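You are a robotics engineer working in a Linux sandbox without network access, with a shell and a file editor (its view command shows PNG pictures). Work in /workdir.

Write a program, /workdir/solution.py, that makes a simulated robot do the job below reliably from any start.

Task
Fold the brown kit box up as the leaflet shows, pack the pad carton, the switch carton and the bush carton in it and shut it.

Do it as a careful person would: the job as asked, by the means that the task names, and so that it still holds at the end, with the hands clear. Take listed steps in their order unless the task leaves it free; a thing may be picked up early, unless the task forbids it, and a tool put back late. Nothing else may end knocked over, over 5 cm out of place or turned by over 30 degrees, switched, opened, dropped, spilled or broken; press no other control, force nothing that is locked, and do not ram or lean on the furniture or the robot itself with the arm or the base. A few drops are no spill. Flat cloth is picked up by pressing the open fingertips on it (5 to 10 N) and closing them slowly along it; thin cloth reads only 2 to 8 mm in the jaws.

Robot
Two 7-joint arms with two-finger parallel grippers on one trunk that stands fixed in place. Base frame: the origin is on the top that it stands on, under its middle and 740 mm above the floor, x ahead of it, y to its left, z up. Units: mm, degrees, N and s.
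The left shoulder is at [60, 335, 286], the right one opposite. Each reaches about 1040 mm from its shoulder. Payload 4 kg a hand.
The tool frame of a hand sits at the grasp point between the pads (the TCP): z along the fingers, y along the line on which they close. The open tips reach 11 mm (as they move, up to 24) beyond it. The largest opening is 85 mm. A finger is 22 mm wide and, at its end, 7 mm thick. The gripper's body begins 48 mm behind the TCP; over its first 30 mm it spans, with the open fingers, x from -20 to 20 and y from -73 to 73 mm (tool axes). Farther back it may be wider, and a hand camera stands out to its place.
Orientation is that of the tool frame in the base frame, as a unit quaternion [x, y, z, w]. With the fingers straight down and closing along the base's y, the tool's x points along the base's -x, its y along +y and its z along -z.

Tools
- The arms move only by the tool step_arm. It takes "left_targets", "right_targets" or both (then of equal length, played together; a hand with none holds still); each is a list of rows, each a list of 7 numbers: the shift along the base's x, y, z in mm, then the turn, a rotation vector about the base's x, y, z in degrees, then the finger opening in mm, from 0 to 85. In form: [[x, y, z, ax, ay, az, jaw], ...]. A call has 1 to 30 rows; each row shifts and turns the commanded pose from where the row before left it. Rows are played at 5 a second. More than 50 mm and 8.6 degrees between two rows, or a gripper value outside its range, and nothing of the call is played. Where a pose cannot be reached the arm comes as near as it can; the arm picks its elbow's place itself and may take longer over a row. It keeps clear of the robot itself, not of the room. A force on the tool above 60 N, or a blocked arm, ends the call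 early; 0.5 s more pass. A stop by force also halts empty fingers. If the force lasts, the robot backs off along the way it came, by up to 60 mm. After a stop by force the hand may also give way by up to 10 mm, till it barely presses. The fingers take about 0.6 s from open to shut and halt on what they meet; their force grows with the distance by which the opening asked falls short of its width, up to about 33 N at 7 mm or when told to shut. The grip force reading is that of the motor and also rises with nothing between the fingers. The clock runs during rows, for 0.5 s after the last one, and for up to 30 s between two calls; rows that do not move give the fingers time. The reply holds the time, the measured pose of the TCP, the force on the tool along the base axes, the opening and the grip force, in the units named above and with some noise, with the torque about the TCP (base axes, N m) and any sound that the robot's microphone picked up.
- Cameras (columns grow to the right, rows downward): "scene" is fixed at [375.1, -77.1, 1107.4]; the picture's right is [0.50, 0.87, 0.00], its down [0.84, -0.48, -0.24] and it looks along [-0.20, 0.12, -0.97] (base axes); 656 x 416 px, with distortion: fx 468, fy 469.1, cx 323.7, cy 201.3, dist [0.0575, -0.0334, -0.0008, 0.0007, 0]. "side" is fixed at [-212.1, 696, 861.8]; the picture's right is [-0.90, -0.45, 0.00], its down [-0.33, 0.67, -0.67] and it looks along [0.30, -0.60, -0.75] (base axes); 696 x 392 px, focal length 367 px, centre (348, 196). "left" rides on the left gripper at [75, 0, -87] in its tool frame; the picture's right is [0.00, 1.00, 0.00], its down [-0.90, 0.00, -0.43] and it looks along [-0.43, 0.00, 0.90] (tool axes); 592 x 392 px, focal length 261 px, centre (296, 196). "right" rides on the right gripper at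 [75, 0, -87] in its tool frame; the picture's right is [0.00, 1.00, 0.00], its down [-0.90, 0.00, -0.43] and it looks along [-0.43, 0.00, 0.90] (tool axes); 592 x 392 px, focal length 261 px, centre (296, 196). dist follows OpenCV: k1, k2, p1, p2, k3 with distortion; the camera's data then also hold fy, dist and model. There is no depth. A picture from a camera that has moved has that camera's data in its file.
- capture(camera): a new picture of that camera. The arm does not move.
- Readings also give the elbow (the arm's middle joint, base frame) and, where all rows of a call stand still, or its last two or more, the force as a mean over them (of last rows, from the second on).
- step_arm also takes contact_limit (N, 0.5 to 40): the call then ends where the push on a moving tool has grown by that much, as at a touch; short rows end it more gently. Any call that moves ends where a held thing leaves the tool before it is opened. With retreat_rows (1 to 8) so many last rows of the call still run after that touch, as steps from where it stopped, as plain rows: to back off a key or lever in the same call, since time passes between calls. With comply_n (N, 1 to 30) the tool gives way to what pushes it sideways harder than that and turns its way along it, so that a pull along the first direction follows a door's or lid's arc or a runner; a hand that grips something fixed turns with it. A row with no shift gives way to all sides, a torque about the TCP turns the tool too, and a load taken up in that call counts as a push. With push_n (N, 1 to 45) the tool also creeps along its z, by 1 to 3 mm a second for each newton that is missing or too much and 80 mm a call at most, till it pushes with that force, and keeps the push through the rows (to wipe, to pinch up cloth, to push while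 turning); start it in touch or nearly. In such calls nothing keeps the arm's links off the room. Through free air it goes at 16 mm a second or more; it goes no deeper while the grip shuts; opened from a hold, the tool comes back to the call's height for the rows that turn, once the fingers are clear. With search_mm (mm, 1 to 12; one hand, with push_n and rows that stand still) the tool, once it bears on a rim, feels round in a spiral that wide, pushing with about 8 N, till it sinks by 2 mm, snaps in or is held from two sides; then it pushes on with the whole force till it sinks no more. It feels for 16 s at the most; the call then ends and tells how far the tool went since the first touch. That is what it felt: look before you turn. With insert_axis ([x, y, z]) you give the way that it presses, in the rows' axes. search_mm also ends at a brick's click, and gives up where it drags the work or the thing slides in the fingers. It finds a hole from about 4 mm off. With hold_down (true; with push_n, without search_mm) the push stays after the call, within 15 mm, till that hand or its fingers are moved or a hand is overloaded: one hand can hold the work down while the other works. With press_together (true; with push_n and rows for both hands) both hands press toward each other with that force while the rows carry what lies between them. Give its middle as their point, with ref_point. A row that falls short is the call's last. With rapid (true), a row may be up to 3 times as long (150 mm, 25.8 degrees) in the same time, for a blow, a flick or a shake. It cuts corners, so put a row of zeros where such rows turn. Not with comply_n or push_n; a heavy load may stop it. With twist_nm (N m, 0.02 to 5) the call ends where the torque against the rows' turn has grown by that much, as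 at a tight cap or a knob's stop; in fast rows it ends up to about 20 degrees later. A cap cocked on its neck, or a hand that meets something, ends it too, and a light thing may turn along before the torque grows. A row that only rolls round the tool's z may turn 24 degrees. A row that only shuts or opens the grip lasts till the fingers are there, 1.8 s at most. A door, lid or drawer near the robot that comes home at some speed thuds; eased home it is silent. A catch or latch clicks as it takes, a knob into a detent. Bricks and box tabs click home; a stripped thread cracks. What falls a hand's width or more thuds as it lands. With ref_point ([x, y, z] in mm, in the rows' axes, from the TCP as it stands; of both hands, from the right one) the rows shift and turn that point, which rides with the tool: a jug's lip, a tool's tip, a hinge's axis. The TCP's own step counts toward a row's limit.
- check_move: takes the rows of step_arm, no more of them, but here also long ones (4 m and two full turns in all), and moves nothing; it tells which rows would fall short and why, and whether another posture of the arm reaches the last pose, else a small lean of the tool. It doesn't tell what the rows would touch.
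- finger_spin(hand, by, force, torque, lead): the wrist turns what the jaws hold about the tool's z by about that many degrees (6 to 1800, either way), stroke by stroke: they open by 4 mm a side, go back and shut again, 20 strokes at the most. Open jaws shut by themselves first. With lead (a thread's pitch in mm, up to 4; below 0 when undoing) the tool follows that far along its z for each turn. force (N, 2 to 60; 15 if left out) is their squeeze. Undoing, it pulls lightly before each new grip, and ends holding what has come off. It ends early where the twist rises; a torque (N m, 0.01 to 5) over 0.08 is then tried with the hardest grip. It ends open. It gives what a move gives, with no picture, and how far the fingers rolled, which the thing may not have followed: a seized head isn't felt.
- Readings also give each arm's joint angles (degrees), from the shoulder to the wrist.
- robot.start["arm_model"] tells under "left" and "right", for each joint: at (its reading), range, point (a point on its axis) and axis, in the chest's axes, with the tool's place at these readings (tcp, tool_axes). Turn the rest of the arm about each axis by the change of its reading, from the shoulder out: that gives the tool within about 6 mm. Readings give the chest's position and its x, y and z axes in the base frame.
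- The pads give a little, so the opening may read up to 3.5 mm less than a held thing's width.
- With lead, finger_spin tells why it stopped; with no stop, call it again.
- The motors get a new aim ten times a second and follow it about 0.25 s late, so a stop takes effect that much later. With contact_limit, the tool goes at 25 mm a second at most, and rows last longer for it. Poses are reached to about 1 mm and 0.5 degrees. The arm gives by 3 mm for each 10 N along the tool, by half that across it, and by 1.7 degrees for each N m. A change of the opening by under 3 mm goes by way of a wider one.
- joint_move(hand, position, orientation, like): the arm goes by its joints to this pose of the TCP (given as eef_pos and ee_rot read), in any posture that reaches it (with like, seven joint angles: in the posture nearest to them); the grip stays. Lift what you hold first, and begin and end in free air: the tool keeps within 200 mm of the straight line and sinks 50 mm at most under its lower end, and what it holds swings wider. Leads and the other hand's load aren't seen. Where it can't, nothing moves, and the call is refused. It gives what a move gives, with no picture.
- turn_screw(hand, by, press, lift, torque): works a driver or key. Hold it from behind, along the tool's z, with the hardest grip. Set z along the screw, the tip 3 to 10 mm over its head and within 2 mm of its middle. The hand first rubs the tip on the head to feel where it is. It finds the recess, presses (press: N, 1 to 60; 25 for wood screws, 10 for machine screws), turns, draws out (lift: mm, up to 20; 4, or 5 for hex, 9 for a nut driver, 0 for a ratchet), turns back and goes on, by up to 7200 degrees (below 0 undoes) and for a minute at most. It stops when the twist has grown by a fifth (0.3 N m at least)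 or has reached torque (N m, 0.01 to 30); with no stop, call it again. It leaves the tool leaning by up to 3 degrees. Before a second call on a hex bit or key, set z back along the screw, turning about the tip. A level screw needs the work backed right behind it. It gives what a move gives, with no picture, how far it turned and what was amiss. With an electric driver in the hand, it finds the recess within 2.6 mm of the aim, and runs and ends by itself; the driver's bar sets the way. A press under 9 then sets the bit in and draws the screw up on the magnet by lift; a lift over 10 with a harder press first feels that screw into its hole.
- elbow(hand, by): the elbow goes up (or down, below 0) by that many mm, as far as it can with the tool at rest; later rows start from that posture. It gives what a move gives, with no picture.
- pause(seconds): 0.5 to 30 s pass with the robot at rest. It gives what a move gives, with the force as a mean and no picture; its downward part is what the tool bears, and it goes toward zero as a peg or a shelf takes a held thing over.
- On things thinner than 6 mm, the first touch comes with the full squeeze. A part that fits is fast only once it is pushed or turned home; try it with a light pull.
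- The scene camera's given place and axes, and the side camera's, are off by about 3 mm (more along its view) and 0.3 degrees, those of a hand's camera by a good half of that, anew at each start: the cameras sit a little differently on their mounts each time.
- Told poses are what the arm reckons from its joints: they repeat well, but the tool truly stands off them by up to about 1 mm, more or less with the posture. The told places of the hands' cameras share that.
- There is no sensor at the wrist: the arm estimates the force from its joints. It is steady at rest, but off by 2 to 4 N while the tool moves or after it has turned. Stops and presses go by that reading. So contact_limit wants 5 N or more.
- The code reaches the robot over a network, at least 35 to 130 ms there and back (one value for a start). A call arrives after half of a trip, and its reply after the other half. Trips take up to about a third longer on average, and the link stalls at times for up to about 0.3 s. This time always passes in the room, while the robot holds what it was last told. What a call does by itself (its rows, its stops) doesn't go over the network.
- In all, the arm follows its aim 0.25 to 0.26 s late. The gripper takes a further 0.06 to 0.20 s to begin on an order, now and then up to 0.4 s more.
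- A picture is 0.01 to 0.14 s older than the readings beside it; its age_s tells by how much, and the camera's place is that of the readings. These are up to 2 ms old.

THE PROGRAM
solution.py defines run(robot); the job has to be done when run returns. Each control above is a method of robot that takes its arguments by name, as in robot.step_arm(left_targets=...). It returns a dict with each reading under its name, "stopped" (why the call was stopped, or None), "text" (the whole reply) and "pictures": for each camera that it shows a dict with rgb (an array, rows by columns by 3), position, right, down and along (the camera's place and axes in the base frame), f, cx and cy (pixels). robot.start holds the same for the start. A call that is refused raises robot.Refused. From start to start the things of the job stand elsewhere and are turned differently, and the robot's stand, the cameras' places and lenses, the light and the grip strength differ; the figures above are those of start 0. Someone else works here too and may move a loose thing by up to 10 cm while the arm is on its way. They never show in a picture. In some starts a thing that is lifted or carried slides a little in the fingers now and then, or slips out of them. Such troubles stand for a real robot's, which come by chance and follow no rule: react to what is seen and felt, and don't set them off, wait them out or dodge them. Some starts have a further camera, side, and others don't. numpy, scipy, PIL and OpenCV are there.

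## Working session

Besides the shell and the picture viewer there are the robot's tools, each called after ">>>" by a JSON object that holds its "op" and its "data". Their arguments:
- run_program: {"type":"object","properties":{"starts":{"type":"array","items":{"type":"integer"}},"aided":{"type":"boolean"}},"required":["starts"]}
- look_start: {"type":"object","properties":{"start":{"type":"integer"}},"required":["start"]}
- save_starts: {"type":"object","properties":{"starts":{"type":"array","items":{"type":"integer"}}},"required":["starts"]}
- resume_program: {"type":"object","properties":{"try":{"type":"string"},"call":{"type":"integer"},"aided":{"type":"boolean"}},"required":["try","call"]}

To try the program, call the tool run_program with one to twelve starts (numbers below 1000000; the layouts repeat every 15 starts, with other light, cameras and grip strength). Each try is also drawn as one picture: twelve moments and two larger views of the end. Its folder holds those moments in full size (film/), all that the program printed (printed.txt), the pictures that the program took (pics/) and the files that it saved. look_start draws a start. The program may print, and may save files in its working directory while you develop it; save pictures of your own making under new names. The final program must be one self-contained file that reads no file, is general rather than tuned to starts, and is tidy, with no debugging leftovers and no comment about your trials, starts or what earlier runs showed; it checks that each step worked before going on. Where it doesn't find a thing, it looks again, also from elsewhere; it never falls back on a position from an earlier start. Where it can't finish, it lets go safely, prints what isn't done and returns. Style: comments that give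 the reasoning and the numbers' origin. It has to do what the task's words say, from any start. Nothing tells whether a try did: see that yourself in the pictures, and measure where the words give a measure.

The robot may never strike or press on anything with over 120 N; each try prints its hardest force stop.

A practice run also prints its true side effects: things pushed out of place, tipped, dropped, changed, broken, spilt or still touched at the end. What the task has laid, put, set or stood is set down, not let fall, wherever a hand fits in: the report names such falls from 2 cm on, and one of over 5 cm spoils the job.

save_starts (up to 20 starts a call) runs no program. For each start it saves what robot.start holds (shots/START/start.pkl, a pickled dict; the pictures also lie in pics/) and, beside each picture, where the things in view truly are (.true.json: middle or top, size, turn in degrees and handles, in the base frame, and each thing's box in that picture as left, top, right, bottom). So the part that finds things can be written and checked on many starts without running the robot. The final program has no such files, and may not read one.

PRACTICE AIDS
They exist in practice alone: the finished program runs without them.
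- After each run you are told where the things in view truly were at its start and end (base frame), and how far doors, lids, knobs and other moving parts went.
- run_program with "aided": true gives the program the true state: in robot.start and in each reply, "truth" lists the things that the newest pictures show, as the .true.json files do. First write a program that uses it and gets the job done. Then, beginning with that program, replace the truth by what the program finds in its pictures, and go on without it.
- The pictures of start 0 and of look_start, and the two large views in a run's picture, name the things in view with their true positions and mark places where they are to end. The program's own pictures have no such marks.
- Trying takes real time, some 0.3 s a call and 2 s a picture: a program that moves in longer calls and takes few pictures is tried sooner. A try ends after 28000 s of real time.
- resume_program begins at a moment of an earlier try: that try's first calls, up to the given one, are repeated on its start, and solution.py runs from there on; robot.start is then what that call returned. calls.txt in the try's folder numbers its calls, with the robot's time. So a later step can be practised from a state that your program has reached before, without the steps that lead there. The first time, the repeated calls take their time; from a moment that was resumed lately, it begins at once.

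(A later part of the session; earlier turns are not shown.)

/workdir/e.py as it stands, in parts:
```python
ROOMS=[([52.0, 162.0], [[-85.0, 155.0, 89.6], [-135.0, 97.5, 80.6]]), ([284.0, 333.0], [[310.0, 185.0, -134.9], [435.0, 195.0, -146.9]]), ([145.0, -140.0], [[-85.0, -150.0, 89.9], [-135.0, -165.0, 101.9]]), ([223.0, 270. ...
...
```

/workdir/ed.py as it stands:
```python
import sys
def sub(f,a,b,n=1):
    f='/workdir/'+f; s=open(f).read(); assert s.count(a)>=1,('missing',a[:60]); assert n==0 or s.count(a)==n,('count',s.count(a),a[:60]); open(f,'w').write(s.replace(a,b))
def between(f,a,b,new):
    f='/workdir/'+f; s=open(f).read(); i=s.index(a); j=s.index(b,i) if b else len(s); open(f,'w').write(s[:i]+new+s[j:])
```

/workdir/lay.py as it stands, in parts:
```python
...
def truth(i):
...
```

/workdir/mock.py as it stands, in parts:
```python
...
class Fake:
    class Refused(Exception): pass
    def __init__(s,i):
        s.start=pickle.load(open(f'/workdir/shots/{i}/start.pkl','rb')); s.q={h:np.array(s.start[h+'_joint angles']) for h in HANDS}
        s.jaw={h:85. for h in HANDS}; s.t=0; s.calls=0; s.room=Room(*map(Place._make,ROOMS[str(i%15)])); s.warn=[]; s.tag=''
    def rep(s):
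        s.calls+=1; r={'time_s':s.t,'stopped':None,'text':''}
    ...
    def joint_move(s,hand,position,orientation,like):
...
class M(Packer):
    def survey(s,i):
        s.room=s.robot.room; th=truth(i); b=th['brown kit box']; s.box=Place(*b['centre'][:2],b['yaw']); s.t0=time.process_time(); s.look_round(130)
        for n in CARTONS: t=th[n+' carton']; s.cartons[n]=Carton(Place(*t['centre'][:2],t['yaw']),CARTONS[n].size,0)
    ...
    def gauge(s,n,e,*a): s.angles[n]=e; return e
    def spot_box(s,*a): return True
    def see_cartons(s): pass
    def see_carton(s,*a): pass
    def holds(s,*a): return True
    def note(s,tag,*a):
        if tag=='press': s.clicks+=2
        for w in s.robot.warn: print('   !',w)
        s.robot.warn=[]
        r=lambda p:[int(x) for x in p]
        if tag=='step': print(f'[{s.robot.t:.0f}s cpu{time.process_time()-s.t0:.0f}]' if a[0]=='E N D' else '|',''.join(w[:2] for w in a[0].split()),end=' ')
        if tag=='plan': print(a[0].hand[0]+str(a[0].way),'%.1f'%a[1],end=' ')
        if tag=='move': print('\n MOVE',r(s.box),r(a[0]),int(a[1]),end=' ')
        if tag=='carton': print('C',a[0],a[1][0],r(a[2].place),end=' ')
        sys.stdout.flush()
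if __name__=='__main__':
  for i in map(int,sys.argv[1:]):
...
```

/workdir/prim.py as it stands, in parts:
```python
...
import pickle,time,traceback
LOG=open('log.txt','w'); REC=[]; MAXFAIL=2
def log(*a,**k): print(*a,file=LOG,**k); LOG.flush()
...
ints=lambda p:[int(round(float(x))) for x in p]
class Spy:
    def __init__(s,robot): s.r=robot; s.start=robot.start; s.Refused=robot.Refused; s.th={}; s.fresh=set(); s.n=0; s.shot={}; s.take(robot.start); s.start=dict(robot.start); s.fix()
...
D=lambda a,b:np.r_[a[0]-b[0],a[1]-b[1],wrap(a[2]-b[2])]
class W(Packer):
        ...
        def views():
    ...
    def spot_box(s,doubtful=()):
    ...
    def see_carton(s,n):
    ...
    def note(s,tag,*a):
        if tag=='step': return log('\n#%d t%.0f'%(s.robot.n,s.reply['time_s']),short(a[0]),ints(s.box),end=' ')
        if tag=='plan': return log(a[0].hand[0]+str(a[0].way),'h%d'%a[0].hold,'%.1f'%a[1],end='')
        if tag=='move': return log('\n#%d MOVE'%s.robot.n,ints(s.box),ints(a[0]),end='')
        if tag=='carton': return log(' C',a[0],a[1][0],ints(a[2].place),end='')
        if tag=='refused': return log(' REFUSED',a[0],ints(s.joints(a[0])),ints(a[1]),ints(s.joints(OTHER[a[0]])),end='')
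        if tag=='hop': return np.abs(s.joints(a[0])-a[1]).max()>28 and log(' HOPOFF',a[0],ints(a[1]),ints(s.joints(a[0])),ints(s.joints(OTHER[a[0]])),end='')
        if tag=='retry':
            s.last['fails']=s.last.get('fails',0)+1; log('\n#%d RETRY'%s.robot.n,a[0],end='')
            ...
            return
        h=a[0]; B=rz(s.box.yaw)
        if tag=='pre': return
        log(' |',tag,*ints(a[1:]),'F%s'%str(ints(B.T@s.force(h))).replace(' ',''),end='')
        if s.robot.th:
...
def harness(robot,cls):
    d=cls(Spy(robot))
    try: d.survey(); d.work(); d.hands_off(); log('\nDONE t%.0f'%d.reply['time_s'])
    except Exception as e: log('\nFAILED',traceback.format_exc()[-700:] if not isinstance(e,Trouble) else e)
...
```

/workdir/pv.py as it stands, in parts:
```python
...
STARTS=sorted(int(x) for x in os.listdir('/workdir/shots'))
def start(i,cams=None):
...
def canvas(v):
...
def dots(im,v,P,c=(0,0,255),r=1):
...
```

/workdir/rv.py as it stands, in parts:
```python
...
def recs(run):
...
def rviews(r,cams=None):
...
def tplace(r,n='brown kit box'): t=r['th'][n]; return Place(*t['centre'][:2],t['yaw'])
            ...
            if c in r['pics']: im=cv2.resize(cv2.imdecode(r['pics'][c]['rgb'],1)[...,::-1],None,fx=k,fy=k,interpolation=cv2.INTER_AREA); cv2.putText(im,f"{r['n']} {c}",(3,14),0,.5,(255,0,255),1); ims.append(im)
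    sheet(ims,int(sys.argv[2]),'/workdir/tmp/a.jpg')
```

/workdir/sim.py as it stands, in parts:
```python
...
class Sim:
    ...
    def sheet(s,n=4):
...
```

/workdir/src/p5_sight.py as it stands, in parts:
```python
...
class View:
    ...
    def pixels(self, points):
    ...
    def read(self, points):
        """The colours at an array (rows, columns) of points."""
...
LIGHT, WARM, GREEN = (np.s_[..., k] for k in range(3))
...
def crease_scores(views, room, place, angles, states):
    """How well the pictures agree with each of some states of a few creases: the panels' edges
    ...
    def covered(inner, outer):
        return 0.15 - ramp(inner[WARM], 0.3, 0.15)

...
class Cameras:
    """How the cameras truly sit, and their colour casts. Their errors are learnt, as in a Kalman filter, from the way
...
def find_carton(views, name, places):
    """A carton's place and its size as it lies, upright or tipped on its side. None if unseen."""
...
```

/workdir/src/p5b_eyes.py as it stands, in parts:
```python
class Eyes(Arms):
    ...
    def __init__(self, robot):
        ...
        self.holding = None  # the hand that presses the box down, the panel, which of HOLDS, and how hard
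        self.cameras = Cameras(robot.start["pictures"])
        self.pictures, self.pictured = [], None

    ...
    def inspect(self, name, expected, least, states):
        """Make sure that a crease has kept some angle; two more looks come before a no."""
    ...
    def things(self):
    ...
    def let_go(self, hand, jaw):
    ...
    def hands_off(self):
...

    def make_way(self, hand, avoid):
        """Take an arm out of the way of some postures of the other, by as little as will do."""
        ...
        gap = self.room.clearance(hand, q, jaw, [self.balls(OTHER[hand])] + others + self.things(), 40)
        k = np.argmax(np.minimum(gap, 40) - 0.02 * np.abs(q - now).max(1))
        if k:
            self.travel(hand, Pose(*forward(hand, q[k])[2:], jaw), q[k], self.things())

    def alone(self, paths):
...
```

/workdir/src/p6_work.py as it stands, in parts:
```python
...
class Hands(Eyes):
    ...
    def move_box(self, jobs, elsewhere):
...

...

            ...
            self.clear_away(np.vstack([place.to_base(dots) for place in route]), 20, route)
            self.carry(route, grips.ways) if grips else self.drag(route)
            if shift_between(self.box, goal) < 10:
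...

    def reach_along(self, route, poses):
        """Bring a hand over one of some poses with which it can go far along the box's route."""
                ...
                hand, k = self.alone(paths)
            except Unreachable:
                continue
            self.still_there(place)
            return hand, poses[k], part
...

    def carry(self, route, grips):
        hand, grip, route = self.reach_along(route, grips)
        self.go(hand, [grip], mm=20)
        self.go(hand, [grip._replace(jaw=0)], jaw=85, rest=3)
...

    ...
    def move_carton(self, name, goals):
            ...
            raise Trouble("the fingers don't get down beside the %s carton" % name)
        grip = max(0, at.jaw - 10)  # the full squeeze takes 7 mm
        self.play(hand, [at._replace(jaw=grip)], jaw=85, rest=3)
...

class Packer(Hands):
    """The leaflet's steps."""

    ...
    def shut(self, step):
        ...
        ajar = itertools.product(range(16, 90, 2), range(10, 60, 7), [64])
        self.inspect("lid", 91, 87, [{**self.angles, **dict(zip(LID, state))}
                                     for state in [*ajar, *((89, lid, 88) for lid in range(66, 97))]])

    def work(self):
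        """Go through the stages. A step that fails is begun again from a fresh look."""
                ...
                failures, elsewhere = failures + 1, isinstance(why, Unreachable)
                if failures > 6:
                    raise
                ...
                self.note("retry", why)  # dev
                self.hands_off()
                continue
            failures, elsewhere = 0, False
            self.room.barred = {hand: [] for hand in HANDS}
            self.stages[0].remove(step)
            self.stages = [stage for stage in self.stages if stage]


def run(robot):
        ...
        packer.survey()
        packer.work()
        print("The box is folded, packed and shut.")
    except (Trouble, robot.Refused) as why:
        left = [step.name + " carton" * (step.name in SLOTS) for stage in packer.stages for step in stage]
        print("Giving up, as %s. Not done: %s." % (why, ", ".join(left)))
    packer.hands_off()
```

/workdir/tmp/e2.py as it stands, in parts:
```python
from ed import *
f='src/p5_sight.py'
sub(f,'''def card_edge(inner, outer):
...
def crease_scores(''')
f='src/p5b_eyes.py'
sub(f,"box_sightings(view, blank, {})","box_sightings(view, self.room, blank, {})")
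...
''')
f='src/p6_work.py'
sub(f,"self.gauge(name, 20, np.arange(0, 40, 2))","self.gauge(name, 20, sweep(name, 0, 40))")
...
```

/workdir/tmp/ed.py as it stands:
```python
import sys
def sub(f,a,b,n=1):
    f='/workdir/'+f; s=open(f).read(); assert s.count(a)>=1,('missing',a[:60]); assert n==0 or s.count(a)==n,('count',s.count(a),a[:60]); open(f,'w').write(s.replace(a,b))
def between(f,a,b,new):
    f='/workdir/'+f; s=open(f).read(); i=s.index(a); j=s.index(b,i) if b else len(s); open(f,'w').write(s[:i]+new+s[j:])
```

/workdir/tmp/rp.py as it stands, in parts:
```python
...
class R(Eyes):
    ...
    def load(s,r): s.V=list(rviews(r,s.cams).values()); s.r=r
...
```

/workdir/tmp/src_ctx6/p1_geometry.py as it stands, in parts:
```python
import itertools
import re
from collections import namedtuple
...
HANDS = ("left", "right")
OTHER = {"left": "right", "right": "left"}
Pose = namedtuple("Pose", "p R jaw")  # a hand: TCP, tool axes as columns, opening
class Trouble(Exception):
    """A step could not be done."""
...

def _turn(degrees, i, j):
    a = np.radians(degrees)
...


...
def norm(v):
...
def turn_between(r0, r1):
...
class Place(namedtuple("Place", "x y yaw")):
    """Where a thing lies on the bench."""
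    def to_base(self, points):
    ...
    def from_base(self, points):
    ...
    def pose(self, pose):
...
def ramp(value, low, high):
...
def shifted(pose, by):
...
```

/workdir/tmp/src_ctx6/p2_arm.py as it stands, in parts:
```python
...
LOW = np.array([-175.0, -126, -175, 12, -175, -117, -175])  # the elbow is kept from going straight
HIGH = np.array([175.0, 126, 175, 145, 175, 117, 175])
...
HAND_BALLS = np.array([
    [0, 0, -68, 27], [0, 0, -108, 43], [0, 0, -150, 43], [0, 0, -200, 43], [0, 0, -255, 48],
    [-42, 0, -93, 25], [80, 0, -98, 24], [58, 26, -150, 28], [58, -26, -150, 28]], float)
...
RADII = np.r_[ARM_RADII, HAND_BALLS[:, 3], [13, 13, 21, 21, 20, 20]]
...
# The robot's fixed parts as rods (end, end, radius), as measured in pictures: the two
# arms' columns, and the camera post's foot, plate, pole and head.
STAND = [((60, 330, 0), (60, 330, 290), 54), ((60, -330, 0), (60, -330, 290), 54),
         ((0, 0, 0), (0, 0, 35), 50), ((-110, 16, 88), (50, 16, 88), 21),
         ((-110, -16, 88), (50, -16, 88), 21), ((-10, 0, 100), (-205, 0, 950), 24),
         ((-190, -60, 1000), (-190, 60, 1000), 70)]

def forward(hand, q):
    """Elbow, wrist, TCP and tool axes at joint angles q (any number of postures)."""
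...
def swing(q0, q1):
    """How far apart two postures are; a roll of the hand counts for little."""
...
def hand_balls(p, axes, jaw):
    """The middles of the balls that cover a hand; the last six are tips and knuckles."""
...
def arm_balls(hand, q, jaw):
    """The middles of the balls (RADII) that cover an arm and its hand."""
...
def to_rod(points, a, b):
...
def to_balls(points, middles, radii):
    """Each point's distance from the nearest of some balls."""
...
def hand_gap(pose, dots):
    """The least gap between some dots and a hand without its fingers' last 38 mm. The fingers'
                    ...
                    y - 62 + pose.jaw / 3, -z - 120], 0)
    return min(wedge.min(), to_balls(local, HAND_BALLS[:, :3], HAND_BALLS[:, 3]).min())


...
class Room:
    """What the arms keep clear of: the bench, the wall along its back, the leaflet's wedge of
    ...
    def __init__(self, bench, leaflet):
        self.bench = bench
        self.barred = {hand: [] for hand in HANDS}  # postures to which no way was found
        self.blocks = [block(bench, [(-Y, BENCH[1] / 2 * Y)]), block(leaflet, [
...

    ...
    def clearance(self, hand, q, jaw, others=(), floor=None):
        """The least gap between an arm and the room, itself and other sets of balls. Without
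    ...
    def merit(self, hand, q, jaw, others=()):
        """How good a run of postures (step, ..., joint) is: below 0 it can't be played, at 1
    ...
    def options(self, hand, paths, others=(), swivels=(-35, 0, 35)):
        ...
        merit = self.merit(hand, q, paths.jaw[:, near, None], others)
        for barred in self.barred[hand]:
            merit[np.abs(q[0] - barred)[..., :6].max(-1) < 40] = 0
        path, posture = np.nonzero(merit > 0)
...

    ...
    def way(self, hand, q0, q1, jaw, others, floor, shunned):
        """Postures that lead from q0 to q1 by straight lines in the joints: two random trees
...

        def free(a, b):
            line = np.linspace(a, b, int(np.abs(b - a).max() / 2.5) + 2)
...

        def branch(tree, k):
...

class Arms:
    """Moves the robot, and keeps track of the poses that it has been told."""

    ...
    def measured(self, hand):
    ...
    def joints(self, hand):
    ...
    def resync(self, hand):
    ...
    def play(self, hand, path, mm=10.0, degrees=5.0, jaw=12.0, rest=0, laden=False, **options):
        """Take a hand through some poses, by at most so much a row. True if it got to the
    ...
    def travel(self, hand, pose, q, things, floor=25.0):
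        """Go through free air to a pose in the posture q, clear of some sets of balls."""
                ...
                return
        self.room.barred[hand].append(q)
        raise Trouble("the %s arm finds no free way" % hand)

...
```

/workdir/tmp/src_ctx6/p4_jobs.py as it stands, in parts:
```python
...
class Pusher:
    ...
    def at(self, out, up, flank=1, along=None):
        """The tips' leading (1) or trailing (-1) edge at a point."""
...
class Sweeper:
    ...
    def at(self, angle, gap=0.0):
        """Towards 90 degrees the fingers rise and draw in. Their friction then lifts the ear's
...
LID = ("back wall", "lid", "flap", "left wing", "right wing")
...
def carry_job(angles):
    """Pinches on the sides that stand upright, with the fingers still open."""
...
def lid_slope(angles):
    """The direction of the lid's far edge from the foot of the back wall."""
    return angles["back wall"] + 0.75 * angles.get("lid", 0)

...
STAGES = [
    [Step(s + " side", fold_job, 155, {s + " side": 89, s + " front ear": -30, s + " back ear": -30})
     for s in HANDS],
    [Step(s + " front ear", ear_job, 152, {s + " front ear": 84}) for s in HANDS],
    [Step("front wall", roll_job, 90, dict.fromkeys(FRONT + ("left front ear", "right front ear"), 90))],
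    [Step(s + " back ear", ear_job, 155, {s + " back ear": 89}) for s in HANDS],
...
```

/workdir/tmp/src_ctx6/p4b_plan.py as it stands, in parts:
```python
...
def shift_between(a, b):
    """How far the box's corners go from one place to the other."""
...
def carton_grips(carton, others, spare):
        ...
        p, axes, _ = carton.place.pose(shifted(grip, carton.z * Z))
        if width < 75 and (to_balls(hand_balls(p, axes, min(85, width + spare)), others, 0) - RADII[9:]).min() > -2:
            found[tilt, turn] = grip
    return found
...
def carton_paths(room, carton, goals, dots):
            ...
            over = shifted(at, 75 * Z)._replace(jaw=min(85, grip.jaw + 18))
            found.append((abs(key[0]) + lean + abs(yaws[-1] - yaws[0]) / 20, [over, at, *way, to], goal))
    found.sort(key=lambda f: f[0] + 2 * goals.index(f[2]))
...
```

```bash
cd /workdir && cat > tmp/w2.py <<'EOF'
from pv import *
np.set_printoptions(suppress=True,precision=0,linewidth=150)
seen=set()
for f in sorted(glob.glob('runs/03[4-9]*/log.txt')+glob.glob('runs/0[4-9]*/log.txt')):
    for m in re.finditer(r'(REFUSED|HOPOFF) (\w+) (\[.*?\]) (\[.*?\]) (\[.*?\])',open(f).read()):
        if m[4] in seen: continue
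        seen.add(m[4]); h=m[2]; a,b,o=(np.array(eval(m[k]),float) for k in(3,4,5))
        if m[1]=='HOPOFF': a,b=b,a
        e,w,p,R=forward(h,b); B=arm_balls(h,b,0.)
        print(f[5:16],m[1][0],h[0],b,'e',e,'w',w,'p',p,'stand',(np.min([to_rod(B,x,y)-r for x,y,r in STAND],0)-RADII)[2:].min().round(),'arm',(to_balls(B,arm_balls(OTHER[h],o,0.),RADII)-RADII).min().round())
EOF
./py tmp/w2.py
```

```text
037_start0/ R r [152. -65.  36.  39.  50.  74. -84.] e [ 402. -499.  464.] w [ 585. -476.  719.] p [ 673. -179.  723.] stand 145.0 arm 307.0
037_start0/ R r [145. -47.  36.  40.  23.  81. -63.] e [ 319. -497.  573.] w [ 430. -442.  862.] p [ 410. -133.  859.] stand 144.0 arm 303.0
037_start1/ R r [ 107.   17.    6.   46.  -12.   39. -136.] e [  35. -209.  688.] w [-36.  62. 831.] p [-133.  350.  769.] stand 71.0 arm 289.0
037_start9/ R r [ 58.  39. -59.  20.  38.  33. -55.] e [ 210. -112.  613.] w [243. 128. 814.] p [281. 433. 843.] stand 143.0 arm 42.0
038_start30 R r [ 98.  23. -30.  20.  -2.  88.  21.] e [  49. -166.  673.] w [-43.  19. 911.] p [-224.  187.  726.] stand 40.0 arm 274.0
038_start30 R r [102.  11.  -1.  61.   4.  60.  11.] e [  55. -249.  699.] w [-25.  39. 796.] p [-59. 267. 589.] stand 67.0 arm 183.0
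```

```bash
cd /workdir && cat > tmp/x1.py <<'EOF'
def run(robot):
    a=Arms(robot); ints=lambda p:[int(round(float(x))) for x in p]; L=open('log.txt','w'); msgs=set()
    def mv(h,q):
        q=np.array(q,float); _,_,p,R=forward(h,q)
        try: a.reply=robot.joint_move(hand=h,position=p.tolist(),like=q.tolist(),orientation=Rotation.from_matrix(R).as_quat().tolist()); print('ok',ints(q),ints(a.joints(h)-q),file=L); return True
        except robot.Refused as e:
            print('REF',ints(q),'' if str(e) in msgs else e,file=L); msgs.add(str(e)); m=a.measured(h)
            r=robot.check_move(**{h+'_targets':[[*(p-m.p),*turn_between(m.R,R),85]]}); print('   ',r['text'][:330],file=L)
    mv('left',[20,20,-20,70,5,90,100])
    mv('right',[-10,25,-40,85,15,88,100]); mv('right',[30,15,0,70,5,90,60]); base=[70,6,4,55,5,90,31]; mv('right',base)
    for q in ([102,11,-1,61,4,60,11],[90,11,-1,61,4,60,11],[80,11,-1,61,4,60,11],[102,25,-1,61,4,60,11],[98,23,-30,20,-2,88,21],[98,10,0,35,-2,88,21]):
        if mv('right',q): mv('right',base)
    L.close()
EOF
./build tmp/x1.py
```

```text
(no output)
```

>>> {"op": "run_program", "data": {"starts": [30], "aided": true}}

```text
start 30: the program ran to its end; ended at 38 s after 17 calls; force stops 0; side effects: none; picture: runs/039_start30/film.png
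truly, at the start (base frame, mm): brown kit box middle [52.0, 162.0, 2.0], turned -4.0 degrees; pad carton middle [25.0, -186.0, 10.0], turned 47.0 degrees; brown kit box inside top [52.0, 163.0, 3.0], turned -4.0 degrees; switch carton middle [191.0, -61.0, 13.0], turned 117.0 degrees; bush carton middle [140.0, -169.0, 10.0], turned -41.0 degrees; brown kit box right side middle [175.0, 152.0, 2.0], turned to 0.0 degrees (shut 90.0, open 0.0); brown kit box right front ear middle [166.0, 40.0, 2.0], turned to -0.0 degrees (shut 90.0, open 0.0); brown kit box right back ear middle [183.0, 265.0, 2.0], turned to 0.0 degrees (shut 90.0, open 0.0)
truly, at the end (base frame, mm): brown kit box middle [52.0, 162.0, 2.0], turned -4.0 degrees; pad carton middle [25.0, -186.0, 10.0], turned 47.0 degrees; brown kit box inside top [52.0, 163.0, 3.0], turned -4.0 degrees; switch carton middle [191.0, -61.0, 13.0], turned 117.0 degrees; bush carton middle [140.0, -169.0, 10.0], turned -41.0 degrees
truly, parts that move: brown kit box right side turns from 90 (shut) to 0 (open) degrees: 0 at the start, 0 to 0 on the way, 0 at the end; brown kit box right front ear turns from 90 (shut) to 0 (open) degrees: -0 at the start, -0 to -0 on the way, -0 at the end; brown kit box right back ear turns from 90 (shut) to 0 (open) degrees: 0 at the start, 0 to 0 on the way, 0 at the end; brown kit box left back ear turns from 90 (shut) to 0 (open) degrees: 0 at the start, 0 to 0 on the way, 0 at the end; brown kit box left lid wing turns from 90 (shut) to 0 (open) degrees: 0 at the start, 0 to 0 on the way, 0 at the end
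```

```bash
cd /workdir && ./lg
```

```text
== 039_start30
ok [20,20,-20,70,5,90,100] [2,0,2,0,0,0,0]
ok [-10,25,-40,85,15,88,100] [1,0,2,0,-1,0,1]
ok [30,15,0,70,5,90,60] [-1,0,-2,0,1,0,0]
ok [70,6,4,55,5,90,31] [-5,0,-6,0,1,0,-1]
REF [102,11,-1,61,4,60,11] it found no way there; nothing moved
    every row is in reach
ok [90,11,-1,61,4,60,11] [-1,0,-2,0,1,0,0]
ok [70,6,4,55,5,90,31] [-1,0,0,0,0,0,0]
REF [80,11,-1,61,4,60,11] 
    right hand would fall short: row 1 (row 1: the arm would meet the other arm; short by 136.0 mm and 15.0 degrees; no clear posture reaches the last pose from here)
ok [102,25,-1,61,4,60,11] [-2,0,-4,0,2,0,-1]
ok [70,6,4,55,5,90,31] [0,0,0,0,0,0,0]
REF [98,23,-30,20,-2,88,21] 
    right hand would fall short: row 1 (row 1: the arm would meet the robot's body; short by 73.0 mm and 9.0 degrees; no clear posture reaches the last pose from here; it does with the tool turned by [3.0,24.0,18.0] degrees about the base axes)
ok [98,10,0,35,-2,88,21] [-1,0,-2,0,1,0,0]
ok [70,6,4,55,5,90,31] [3,0,4,0,-1,0,1]
```

```bash
cd /workdir && cat > tmp/h1.py <<'EOF'
from rv import *
ims=[];C=[]
for i in STARTS:
    s,V=start(i); C+=[(i,v) for v in V.values() if v.camera in('scene','side')]
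for d in glob.glob('runs/038*'): C+=[(d[-2:],v) for v in rviews(recs(d[5:])[0]).values() if v.camera in('scene','side')]
sc=[]
for i,v in C:
    x,y=v.pixels(np.array([-170.,0,800])); h,w=v.colours.shape[:2]; sc.append(min(x,y,w-x,h-y))
for k in np.argsort(sc)[::-1][:6]:
    i,v=C[k]; im=canvas(v); cv2.putText(im,f'{i} {v.camera}',(5,15),0,.6,(0,0,255),2)
    for z in range(500,1001,100): dots(im,v,[[-10-195*(z-100)/850,0,z]],r=3)
    ims.append(cv2.resize(im,None,fx=.65,fy=.65))
sheet(ims,3,'tmp/a.jpg')
EOF
./py tmp/h1.py
```

```text
(no output)
```

View /workdir/tmp/a.jpg

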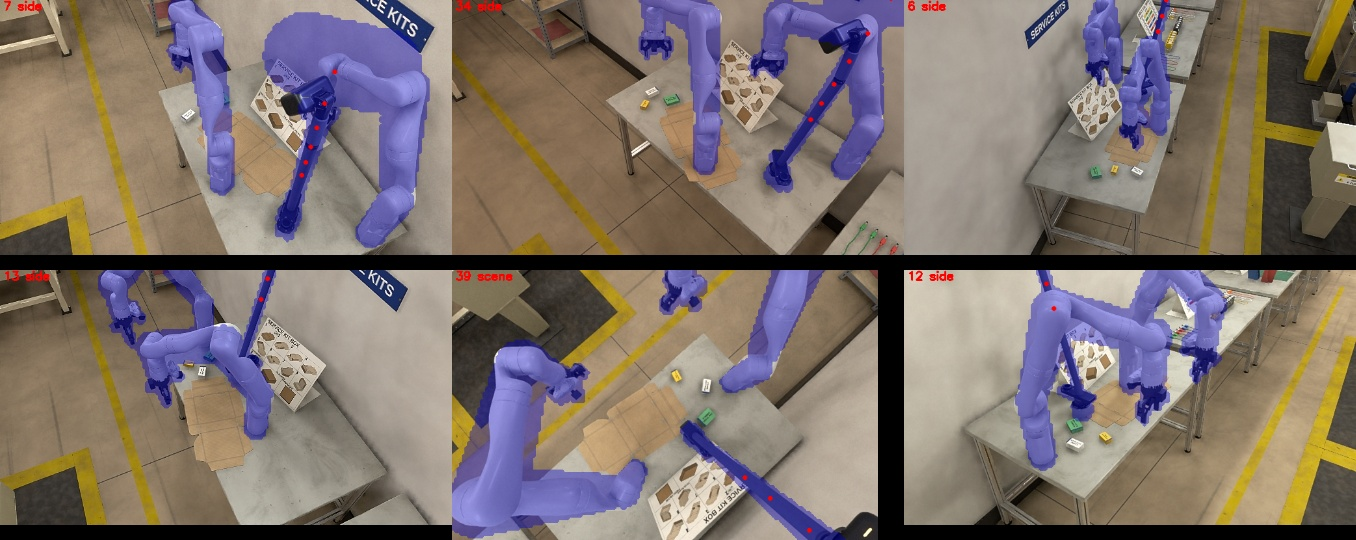

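```bash
cd /workdir && cat > tmp/h2.py <<'EOF'
from rv import *
V=[start(7)[1]['side'],start(34)[1]['side'],rviews(recs('038_start39')[0])['scene']]
def tri(px):
    f=lambda p:np.concatenate([v.pixels(p)-x for v,x in zip(V,px)]).astype(float)
    r=optimize.least_squares(f,[-170.,50,850],diff_step=1e-3); return r.x.round(),r.fun.round()
print(tri([(448,160),(578,69)]),[v.position.round() for v in V])
ims=[]
for v in V:
    x,y=v.pixels(np.array([-175.,20,880])); im=v.pic['rgb'][...,::-1].copy(); im=(255*(im/255)**.6).astype(np.uint8)
    for k,c in enumerate(((0,0,255),(0,255,0),(255,0,0))): dots(im,v,np.array([-185.,0,880])+np.outer(np.arange(-50,101,50),np.eye(3)[k]),c,1.3)
    ims.append(cv2.resize(cv2.getRectSubPix(im,(150,150),(float(x),float(y))),None,fx=2.5,fy=2.5,interpolation=cv2.INTER_CUBIC))
sheet(ims,3,'tmp/a.jpg')
EOF
./py tmp/h2.py
```

```text
(array([-162.,   66.,  842.]), array([-0., -1.,  0.,  1.])) [array([-695.,    5., 1393.]), array([-912.,  420., 1374.]), array([ 155.,   58., 1090.])]
```

View /workdir/tmp/a.jpg

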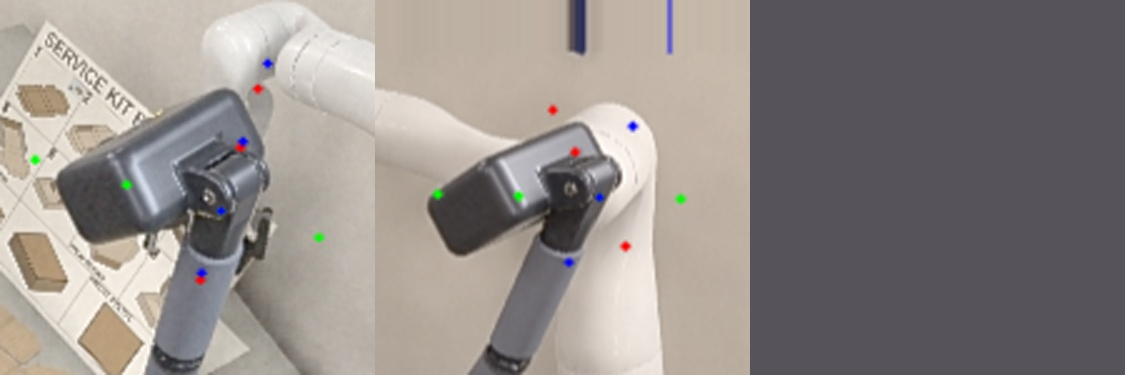

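```bash
cd /workdir && cat > tmp/l1.py <<'EOF'
from tmp.rp import *
def g(run):
    RR=recs(run); e=R([c for c in RR[0]['pics'] if c!='side']); e.room=Room(*map(Place._make,ROOMS[str(int(run.split('start')[1])%15)]))
    for r in [r for r in RR if r['kind']=='box'][::6]:
        e.load(r); e.angles=dict(r['angles']); e.box=Place(*r['box']); e.spot_box()
    r=[r for r in RR if r['kind']=='gauge'][-1]; e.load(r); e.angles=dict(r['angles']); e.box=Place(*r['box']); ok=e.spot_box(['back wall'])
    st=[(89,l,88) for l in range(72,97,3)]+[(89,88,f) for f in (10,40,60)]+[(89,60,64),(70,30,64)]
    print(run,ok,I(D(e.box,tplace(r))),I(crease_scores(e.views(),e.room,e.box,e.angles,[{**e.angles,**dict(zip(LID,s))} for s in st])),flush=True)
Pool(2).map(g,['038_start%d'%i for i in(32,33,35,39,42)])
EOF
./py tmp/l1.py
```

```text
038_start33 True [-1,-1,0] [56,41,76,105,138,193,210,169,168,96,153,191,-21,9]
038_start32 True [-1,3,0] [-73,-58,1,9,21,59,133,56,45,51,94,98,-59,-71]
038_start35 True [1,-1,0] [45,30,62,86,107,142,164,104,108,44,86,112,-25,15]
038_start39 True [0,-1,0] [26,8,33,50,68,121,77,74,71,22,77,99,-43,-23]
038_start42 True [2,1,0] [-30,-39,-11,14,21,66,53,39,28,-38,36,65,-101,-62]
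```

```bash
cd /workdir && cat > tmp/e4.py <<'EOF'
from ed import *
f='src/p2_arm.py'
sub(f,'''((-10, 0, 100), (-205, 0, 950), 24),
         ((-190, -60, 1000), (-190, 60, 1000), 70)]''','''((-10, 0, 100), (-185, 0, 865), 24),
         ((-175, 0, 860), (-155, 0, 845), 95)]''')
sub(f,"plate, pole and head.","plate, pole and head (whichever way it's turned).")
f='src/p5_sight.py'
sub(f,"0.15 - ramp(inner[WARM], 0.3, 0.15)","0.15 - ramp(np.abs(inner[WARM] - 0.05), 0.22, 0.1)")
f='src/p4_jobs.py'
sub(f,'''    return angles["back wall"] + 0.75 * angles.get("lid", 0)''','''    return min(angles["back wall"] + 0.75 * angles.get("lid", 0), 88)''')
sub(f,'''of the lid's far edge from the foot of the back wall."""''','''of the lid's far edge from the foot of the back wall, up to the upright."""''')
f='src/p4b_plan.py'
sub(f,'''        if width < 75 and (to_balls(hand_balls(p, axes, min(85, width + spare)), others, 0) - RADII[9:]).min() > -2:
            found''','''        opened = Pose(p, axes, min(85, width + spare))
        if width < 75 and hand_gap(opened, others) > 5 and to_balls(hand_balls(*opened)[9:11], others, 0).min() > 11:
            found''')
sub(f,'''            found.append((abs(key[0])''','''            if min(hand_gap(pose, dots[dots[:, 2] > 40]) for pose in way) > 18:
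                found.append((abs(key[0])''')
sub('src/p2_arm.py',"return min(wedge.min(), to_balls(local, HAND_BALLS[:, :3], HAND_BALLS[:, 3]).min())","return np.minimum(wedge, to_balls(local, HAND_BALLS[:, :3], HAND_BALLS[:, 3])).min(initial=500)")
f='src/p6_work.py'
sub(f,"self.carry(route, grips.ways) if","self.carry(route, grips) if")
sub(f,"self.reach_along(route, grips)\n","self.reach_along(route, [grips.ways[k] for k in np.nonzero(grips.merit > 0.7)[0]])\n")
between(f,"        grip = max(0, at.jaw - 10)","class Packer",'''        width = at.jaw
        at, to, *way = (pose._replace(jaw=width - 10) for pose in (at, to, *way))  # the full squeeze takes 7 mm
        self.play(hand, [at], jaw=85, rest=3)
        arrived = self.deliver(hand, [shifted(at, 10 * Z)] + way, to, width, goal.z > 0)
        if not arrived and self.holds(hand, width):
            last = np.argmin([norm(pose.p - self.told[hand].p) for pose in way])
            self.deliver(hand, way[last::-1], at, width, False)
        self.resync(hand)
        self.let_go(hand, width + 7)
        if not arrived:
            self.find_carton(name, self.told[hand].p * [1, 1, 0])
            raise Trouble("the %s carton didn't get to its place" % name)
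        self.cartons[name] = goal
        self.see_carton(name)

    def deliver(self, hand, way, end, width, into_box):
        """Take a held carton along a way and down till it stands. True if that is at the end pose."""
        if not (self.holds(hand, width) and self.play(hand, way, mm=25, degrees=8, laden=True)):
            return False
        if into_box:  # only now is the box seen from close by
            before = self.box
            if not self.spot_box() or shift_between(before, self.box) > 25:
                return False
            end = end._replace(p=self.box.to_base(before.from_base(end.p)))
        for limit in (6, 8):  # the force reading's own swings can end a first go
            above = self.told[hand].p[2] - end.p[2]
            if above > 7 and self.holds(hand, width):
                self.play(hand, [shifted(end, above * Z), shifted(end, -3 * Z)], laden=True, contact_limit=limit)
        self.note("put", hand, self.measured(hand).p[2] - end.p[2])  # dev
        return self.holds(hand, width) and self.measured(hand).p[2] < end.p[2] + 14


''')
sub(f,'''self.inspect("lid", 91, 87, [{**self.angles, **dict(zip(LID, state))}
                                     for state in [*ajar, *((89, lid, 88) for lid in range(66, 97))]])''','''down = [(89, lid, 88 if lid > 80 else 55) for lid in range(60, 97)]
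        self.inspect("lid", 91, 85, [{**self.angles, **dict(zip(LID, state))} for state in [*ajar, *down]])''')
sub(f,"failures > 6","failures > 9")
sub('prim.py',"MAXFAIL=2","MAXFAIL=5")
sub('prim.py',"        if tag=='pre': return\n","        if tag=='pre' or tag=='put' and abs(a[1])<3: return\n")
f='mock.py'
sub(f,"    def __init__(s,i):\n        s.start=pickle.load(open(f'/workdir/shots/{i}/start.pkl','rb')); s.q={h:np.array(s.start[h+'_joint angles']) for h in HANDS}\n",
"""    def __init__(s,i):
        s.rng=np.random.default_rng(i); A=(0,2,8,9,10,12,13); j=i if i<15 else s.rng.choice([k for k in STARTS if (k%15 in A)==(i%15 in A)])
        s.start=pickle.load(open(f'/workdir/shots/{j}/start.pkl','rb')); s.q={h:np.array(s.start[h+'_joint angles']) for h in HANDS}
""")
sub(f,"s.room=Room(*map(Place._make,ROOMS[str(i%15)]))","s.room=Room(*map(Place._make,ROOMS[str(i%15)]+s.rng.normal(0,[[3,3,.3],[5,5,2]])*(i>14)))")
sub(f,"th=truth(i);","th=truth(i%15);")
sub(f,"    def spot_box(s,*a): return True\n","    def spot_box(s,*a): s.box=Place(*(s.box+s.robot.rng.normal(0,[1.5,1.5,.5]))); return True\n")
sub(f,"        if tag=='step': print(f'[{s.robot.t:.0f}s cpu{time.process_time()-s.t0:.0f}]' if a[0]=='E N D' else '|',''.join(w[:2] for w in a[0].split()),end=' ')\n        if tag=='plan': print(a[0].hand[0]+str(a[0].way),'%.1f'%a[1],end=' ')\n        if tag=='move': print('\\n MOVE',r(s.box),r(a[0]),int(a[1]),end=' ')\n        if tag=='carton': print('C',a[0],a[1][0],r(a[2].place),end=' ')\n",
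"""        if tag=='step': s.st=''.join(w[:2] for w in a[0].split()); print(f'[{s.robot.t:.0f}s cpu{time.process_time()-s.t0:.0f}]' if a[0]=='E N D' else '.',end='')
        if tag=='plan' and a[1]<.35: print(s.st,'%.1f'%a[1],end='')
        if tag=='move': print(' M%d,%d,%d'%tuple(a[0]),end=' ')
        if tag=='carton' and not a[2].z: print(' '+a[0],end='')
""")
sub(f,"print('\\n=====',i);","print(i,'L%d'%(i%15),end=' ');")
EOF
./py tmp/e4.py; ./py - <<'EOF'
from pv import *
A={}
for st in STAGES[:-1]:
    for s in st: A.update(s.result)
    if st[0].name in('left side','front wall','back wall'): print(np.round(carry_job(A).merit,1).tolist())
EOF
timeout 550 ./mm 30 45 25 27
```

```text
[2.2, 2.2, 2.2, 2.2, 2.2, 2.2, 2.2, 2.2, 2.2, 2.2, 2.2, 2.2, 1.9, 1.9, 1.9, 1.9, 1.7, 1.7, 1.7, 1.7, 1.7, 1.7, 1.7, 1.7, 1.9, 1.9, 1.9, 1.9, 1.7, 1.7, 1.7, 1.7, 1.7, 1.7, 1.7, 1.7, 1.0, 1.0, 1.0, 1.0, 1.4, 1.4, 1.4, 1.4, 1.4, 1.4, 1.4, 1.4, 1.0, 1.0, 1.0, 1.0, 1.4, 1.4, 1.4, 1.4, 1.4, 1.4, 1.4, 1.4]
[2.2, 2.2, 2.2, 2.2, 2.2, 2.2, 2.2, 2.2, 2.2, 2.2, 2.2, 2.2, 1.9, 1.9, 1.9, 1.9, 1.7, 1.7, 1.7, 1.7, 1.7, 1.7, 1.7, 1.7, 1.9, 1.9, 1.9, 1.9, 1.7, 1.7, 1.7, 1.7, 1.7, 1.7, 1.7, 1.7, 1.0, 1.0, 1.0, 1.0, 1.4, 1.4, 1.4, 1.4, 1.4, 1.4, 1.4, 1.4, 1.0, 1.0, 1.0, 1.0, 1.4, 1.4, 1.4, 1.4, 1.4, 1.4, 1.4, 1.4]
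[2.2, 2.2, 2.2, 2.2, 2.2, 2.2, 2.2, 2.2, 2.2, 2.2, 2.2, 2.2, 1.9, 1.9, 1.9, 1.9, 0.8, 1.7, 1.7, 1.7, 1.7, 1.7, 1.7, 1.7, 1.9, 1.9, 1.9, 1.9, 1.7, 1.7, 1.7, 1.7, 1.7, 1.7, 1.7, 0.8, -0.0, 1.0, 1.0, 1.0, -3.1, 1.4, 1.3, 1.4, 1.4, 1.4, 1.4, 1.4, 1.0, 1.0, 1.0, -0.0, 1.4, 1.4, 1.4, 1.4, 1.4, 1.3, 1.4, -3.1]
```

```bash
cd /workdir && for i in 30 45 25 27; do cat tmp/m_$i.txt; echo; done; ps aux | grep mock | head -5
```

```text
30 L0 . M219,69,176  pad switch bushTrying again, as the left arm finds no free way.
 M219,69,176 Trying again, as the left arm finds no free way.
 M219,69,176 Trying again, as the left arm finds no free way.
 M219,69,176 Trying again, as the left arm finds no free way.
 M219,69,176 Trying again, as the left arm finds no free way.
 M219,69,176 Trying again, as the left arm finds no free way.
 M219,69,176 Trying again, as the left arm finds no free way.
 M219,69,176 Trying again, as the left arm finds no free way.

45 L0 .Trying again, as the left arm finds no free way.
. M215,60,175  pad switch bush....   ! engage:66 rows room35 arm35 j1 miss0 q6 16
 M187,-25,196 ... M119,-105,-142 .... pad.. M87,-165,-98 .[902s cpu220]442 calls

25 L10 .Trying again, as the right arm finds no free way.
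. M217,-85,4  pad switch bush.... M150,-144,320  pad. M111,-123,302 ....... M116,-144,274 . bush.[830s cpu219]411 calls

27 L12 . M247,184,349    ! withdraw:165 rows room92 arm-2 j48 miss0 q6 63
.....
agent     7473  0.0  0.0   7696  3220 ?        S    07:49   0:00 timeout 900 python3 mock.py 30
agent     7484  0.0  0.0   7696  3260 ?        S    07:57   0:00 timeout 900 python3 mock.py 27
agent     7506  0.0  0.0   4320  2672 ?        S    07:59   0:00 grep mock
```

```bash
cd /workdir && pkill -f mock.py; ./py - <<'EOF'
from ed import *
sub('mock.py',"if __name__=='__main__':","""_way=Room.way
def way(s,*a):
    t=time.time(); w=_way(s,*a)
    if w is None or time.time()-t>3: os.makedirs('tmp/ways',exist_ok=True); pickle.dump((tuple(s.bench),s.blocks,a),open('tmp/ways/%s_%d.pkl'%(sys.argv[1],time.time()%1e5),'wb'))
    return w
Room.way=way
if __name__=='__main__':""")
EOF
(timeout 200 ./py mock.py 30 > /dev/null & timeout 80 ./py mock.py 45 >/dev/null; timeout 120 ./py mock.py 25 > /dev/null; wait); cat > tmp/w3.py <<'EOF'
from pv import *
from multiprocessing import Pool
np.set_printoptions(suppress=True,precision=0,linewidth=150)
I=lambda p:str(np.round(p).astype(int).tolist()).replace(' ','')
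def load(f):
    b,blocks,a=pickle.load(open(f,'rb')); r=Room(Place(*b),Place(*b)); r.blocks=blocks; return r,a
def g(f):
    r,a=load(f); h,q0,q1,jaw,others,floor,sh=a[:7]; out=[]
    for o in(others,others[1:]):
        t=time.time(); w=r.way(h,q0,q1,jaw,o,floor,sh); out+=[w and int(sum(swing(a,b) for a,b in zip(w,w[1:]))),'%.0fs'%(time.time()-t)]
        if w: break
    print(f[9:-4],h[0],*[I(q0),I(q1)]*(len(sys.argv)>1),I(r.clearance(h,np.array([q0,q1]),jaw,others,floor)),*out,flush=True)
if __name__=='__main__': Pool(2).map(g,sorted(glob.glob('tmp/ways/*')),1)
EOF
./py tmp/w3.py v
```

```text
25_12840 l [14,17,3,71,-1,91,-11] [153,33,0,135,-160,-54,6] [142,54] 347 3s
25_12909 l [93,64,-33,48,8,62,-116] [150,10,0,80,0,90,-116] [61,82] 257 3s
25_12835 r [29,18,-1,71,0,92,-29] [137,60,41,75,6,66,-109] [142,30] None 4s None 4s
30_12821 l [92,69,-57,45,60,75,136] [38,19,-29,48,30,58,136] [59,46] None 4s 97 0s
30_12889 l [92,69,-57,45,60,75,136] [38,19,-29,48,30,58,136] [59,46] None 4s 97 0s
45_12756 l [35,20,9,57,-3,103,-28] [141,32,0,136,-144,-51,10] [143,47] None 4s None 4s
```

```bash
cd /workdir && cat > tmp/e5.py <<'EOF'
from ed import *
f='src/p2_arm.py'
between(f,"        def free(a, b):","class Arms:",'''        def advance(a, b):
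            """The posture b, or one a little short of what bars the way to it."""
            line = np.linspace(a, b, int(swing(a, b) / 2.5) + 2)
            # 35 mm are asked for, less close to an end that has less itself.
            near_end = end_gaps - 2 + 0.3 * swing(line[:, None], ends)
            free = self.clearance(hand, line, jaw, others, floor) >= np.minimum(35, near_end.min(1))
            for q, radius in shunned:
                free &= np.abs(line - q)[:, :4].max(1) > radius
            return b if free.all() else line[max(free.argmin() - 3, 0)]

        def grow(tree, aim):
            k = int(norm((np.array([branch[-1] for branch in tree]) - aim) * weight).argmin())
            new = advance(tree[k][-1], aim)
            if new is aim or swing(tree[k][-1], new) > 5:
                tree.append(tree[k] + [new])
                return new
            return None

        def cut_short(way):
            way = [way[0]] + [q for a, b in zip(way, way[1:]) for q in ((a + b) / 2, b)]
            short, k = way[:1], 0
            while k < len(way) - 1:
                k = next(j for j in range(len(way) - 1, k, -1) if j == k + 1 or advance(way[k], way[j]) is way[j])
                short.append(way[k])
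            return short

        if advance(q0, q1) is q1:
            return [q0, q1]
        weight = np.array([1, 1.5, 1, 1.2, 0.6, 0.8, 0.3])
        chance, trees = np.random.default_rng(len(shunned)), ([[q0]], [[q1]])
        for n in range(3000):
            aim = q0 + (q1 - q0) * chance.random(7) + chance.normal(0, min(15 + n / 20, 55), 7)
            aim[[1, 3]] *= chance.uniform((-0.6, 0.3), 1.0)  # the free space is overhead
            new = grow(trees[n % 2], np.clip(aim, LOW + 8, HIGH - 8))
            if new is not None and grow(trees[1 - n % 2], new) is new:
                return cut_short(cut_short(trees[1][-1] + trees[0][-1][-2::-1])[::-1])
        return None


''')
EOF
./py tmp/e5.py; ./py tmp/w3.py
```

```text
25_12840 l [142,54] 262 1s
25_12835 r [142,30] 238 1s
25_12909 l [61,82] 257 1s
30_12821 l [59,46] 134 2s
30_12889 l [59,46] 134 2s
45_12756 l [143,47] 230 3s
```

```bash
cd /workdir && cat > tmp/e6.py <<'EOF'
from ed import *
f='src/p2_arm.py'
sub(f,"+ 0.3 * swing(line","+ 0.6 * swing(line")
sub(f,'''        self.room.barred[hand].append(q)
        raise Trouble("the %s arm finds no free way" % hand)''','''        raise Blocked(hand, q)''')
sub(f,"self.barred = {hand: [] for hand in HANDS}  # postures to which no way was found","self.barred = []  # hands and postures to which no way was found")
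sub(f,'''        for barred in self.barred[hand]:
            merit[np.abs(q[0] - barred)[..., :6].max(-1) < 40] = 0''','''        for barred in (posture for which, posture in self.barred[-3:] if which == hand):
            merit[np.abs(q[0] - barred)[..., :6].max(-1) < 40] = 0''')
sub('src/p1_geometry.py','''def _turn(''','''class Blocked(Trouble):
    """An arm finds no way to a posture."""

    def __init__(self, hand, q):
        super().__init__("the %s arm finds no free way" % hand)
        self.goal = hand, q


def _turn(''')
f='src/p5b_eyes.py'
sub(f,'''    def make_way(self''','''    def go_home(self):
        """Both arms back to where they began, as far as there is a way; one may wait for the other."""
        for hand in HANDS + HANDS[:1]:
            with contextlib.suppress(Blocked):
                self.take_posture(hand, self.home[hand])

    def take_posture(self, hand, q):
        if swing(self.joints(hand), q) > 8:
            self.travel(hand, Pose(*forward(hand, q)[2:], self.told[hand].jaw), q, self.things())

    def make_way(self''')
sub(f,'''        k = np.argmax(np.minimum(gap, 40) - 0.02 * np.abs(q - now).max(1))
        if k:
            self.travel(hand, Pose(*forward(hand, q[k])[2:], jaw), q[k], self.things())
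''','''        self.take_posture(hand, q[np.argmax(np.minimum(gap, 40) - 0.02 * np.abs(q - now).max(1))])
''')
sub(f,'''        self.cameras = Cameras(''','''        self.home = {hand: self.joints(hand) for hand in HANDS}
        self.cameras = Cameras(''')
sub('src/p1_geometry.py',"import itertools\n","import contextlib\nimport itertools\n")
f='src/p6_work.py'
sub(f,'''                self.hands_off()
                continue
''','''                self.hands_off()
                if isinstance(why, Blocked):
                    self.room.barred.append(why.goal)
                    self.go_home()
                continue
''')
sub(f,"            self.room.barred = {hand: [] for hand in HANDS}\n","            self.room.barred.clear()\n")
sub(f,'''        packer.work()
''','''        packer.work()
        packer.go_home()
''')
sub(f,'''join(left)))
    packer.hands_off()''','''join(left)))
        packer.hands_off()''')
sub('prim.py',"d.hands_off(); log","d.go_home(); log")
sub('src/p5b_eyes.py',"            except Unreachable:\n                continue\n            taken","            except (Unreachable, Blocked):\n                continue\n            taken")
EOF
./py tmp/e6.py; ./py tmp/w3.py; rm -r tmp/ways; ./build prim.py e.py; (./mm 30 45 60 75 25 40 55 17 47 27 57 23 38 28 43 24 > tmp/mall.txt 2>&1 &) ; sleep 400; cat tmp/m_30.txt tmp/m_45.txt
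```

```text
25_12835 r [142,30] 238 0s
25_12840 l [142,54] 262 0s
25_12909 l [61,82] 257 1s
30_12821 l [59,46] 134 1s
30_12889 l [59,46] 134 1s
45_12756 l [143,47] 230 3s
30 L0 . M219,69,176  pad switch bush....   ! engage:66 rows room35 arm35 j1 miss0 q6 16
 M138,150,225 ..ribaea 0.3...... switchTrying again, as no arm reaches.
 M112,158,222 . switchTrying again, as no arm reaches.
 M172,158,182  switch. switch. bush.[954s cpu194]469 calls
45 L0 . M215,60,175  pad switch bush....frwa 0.3 M187,-25,196 ... M119,-105,-142 .... pad.. M87,-165,-98 .[863s cpu229]425 calls
```

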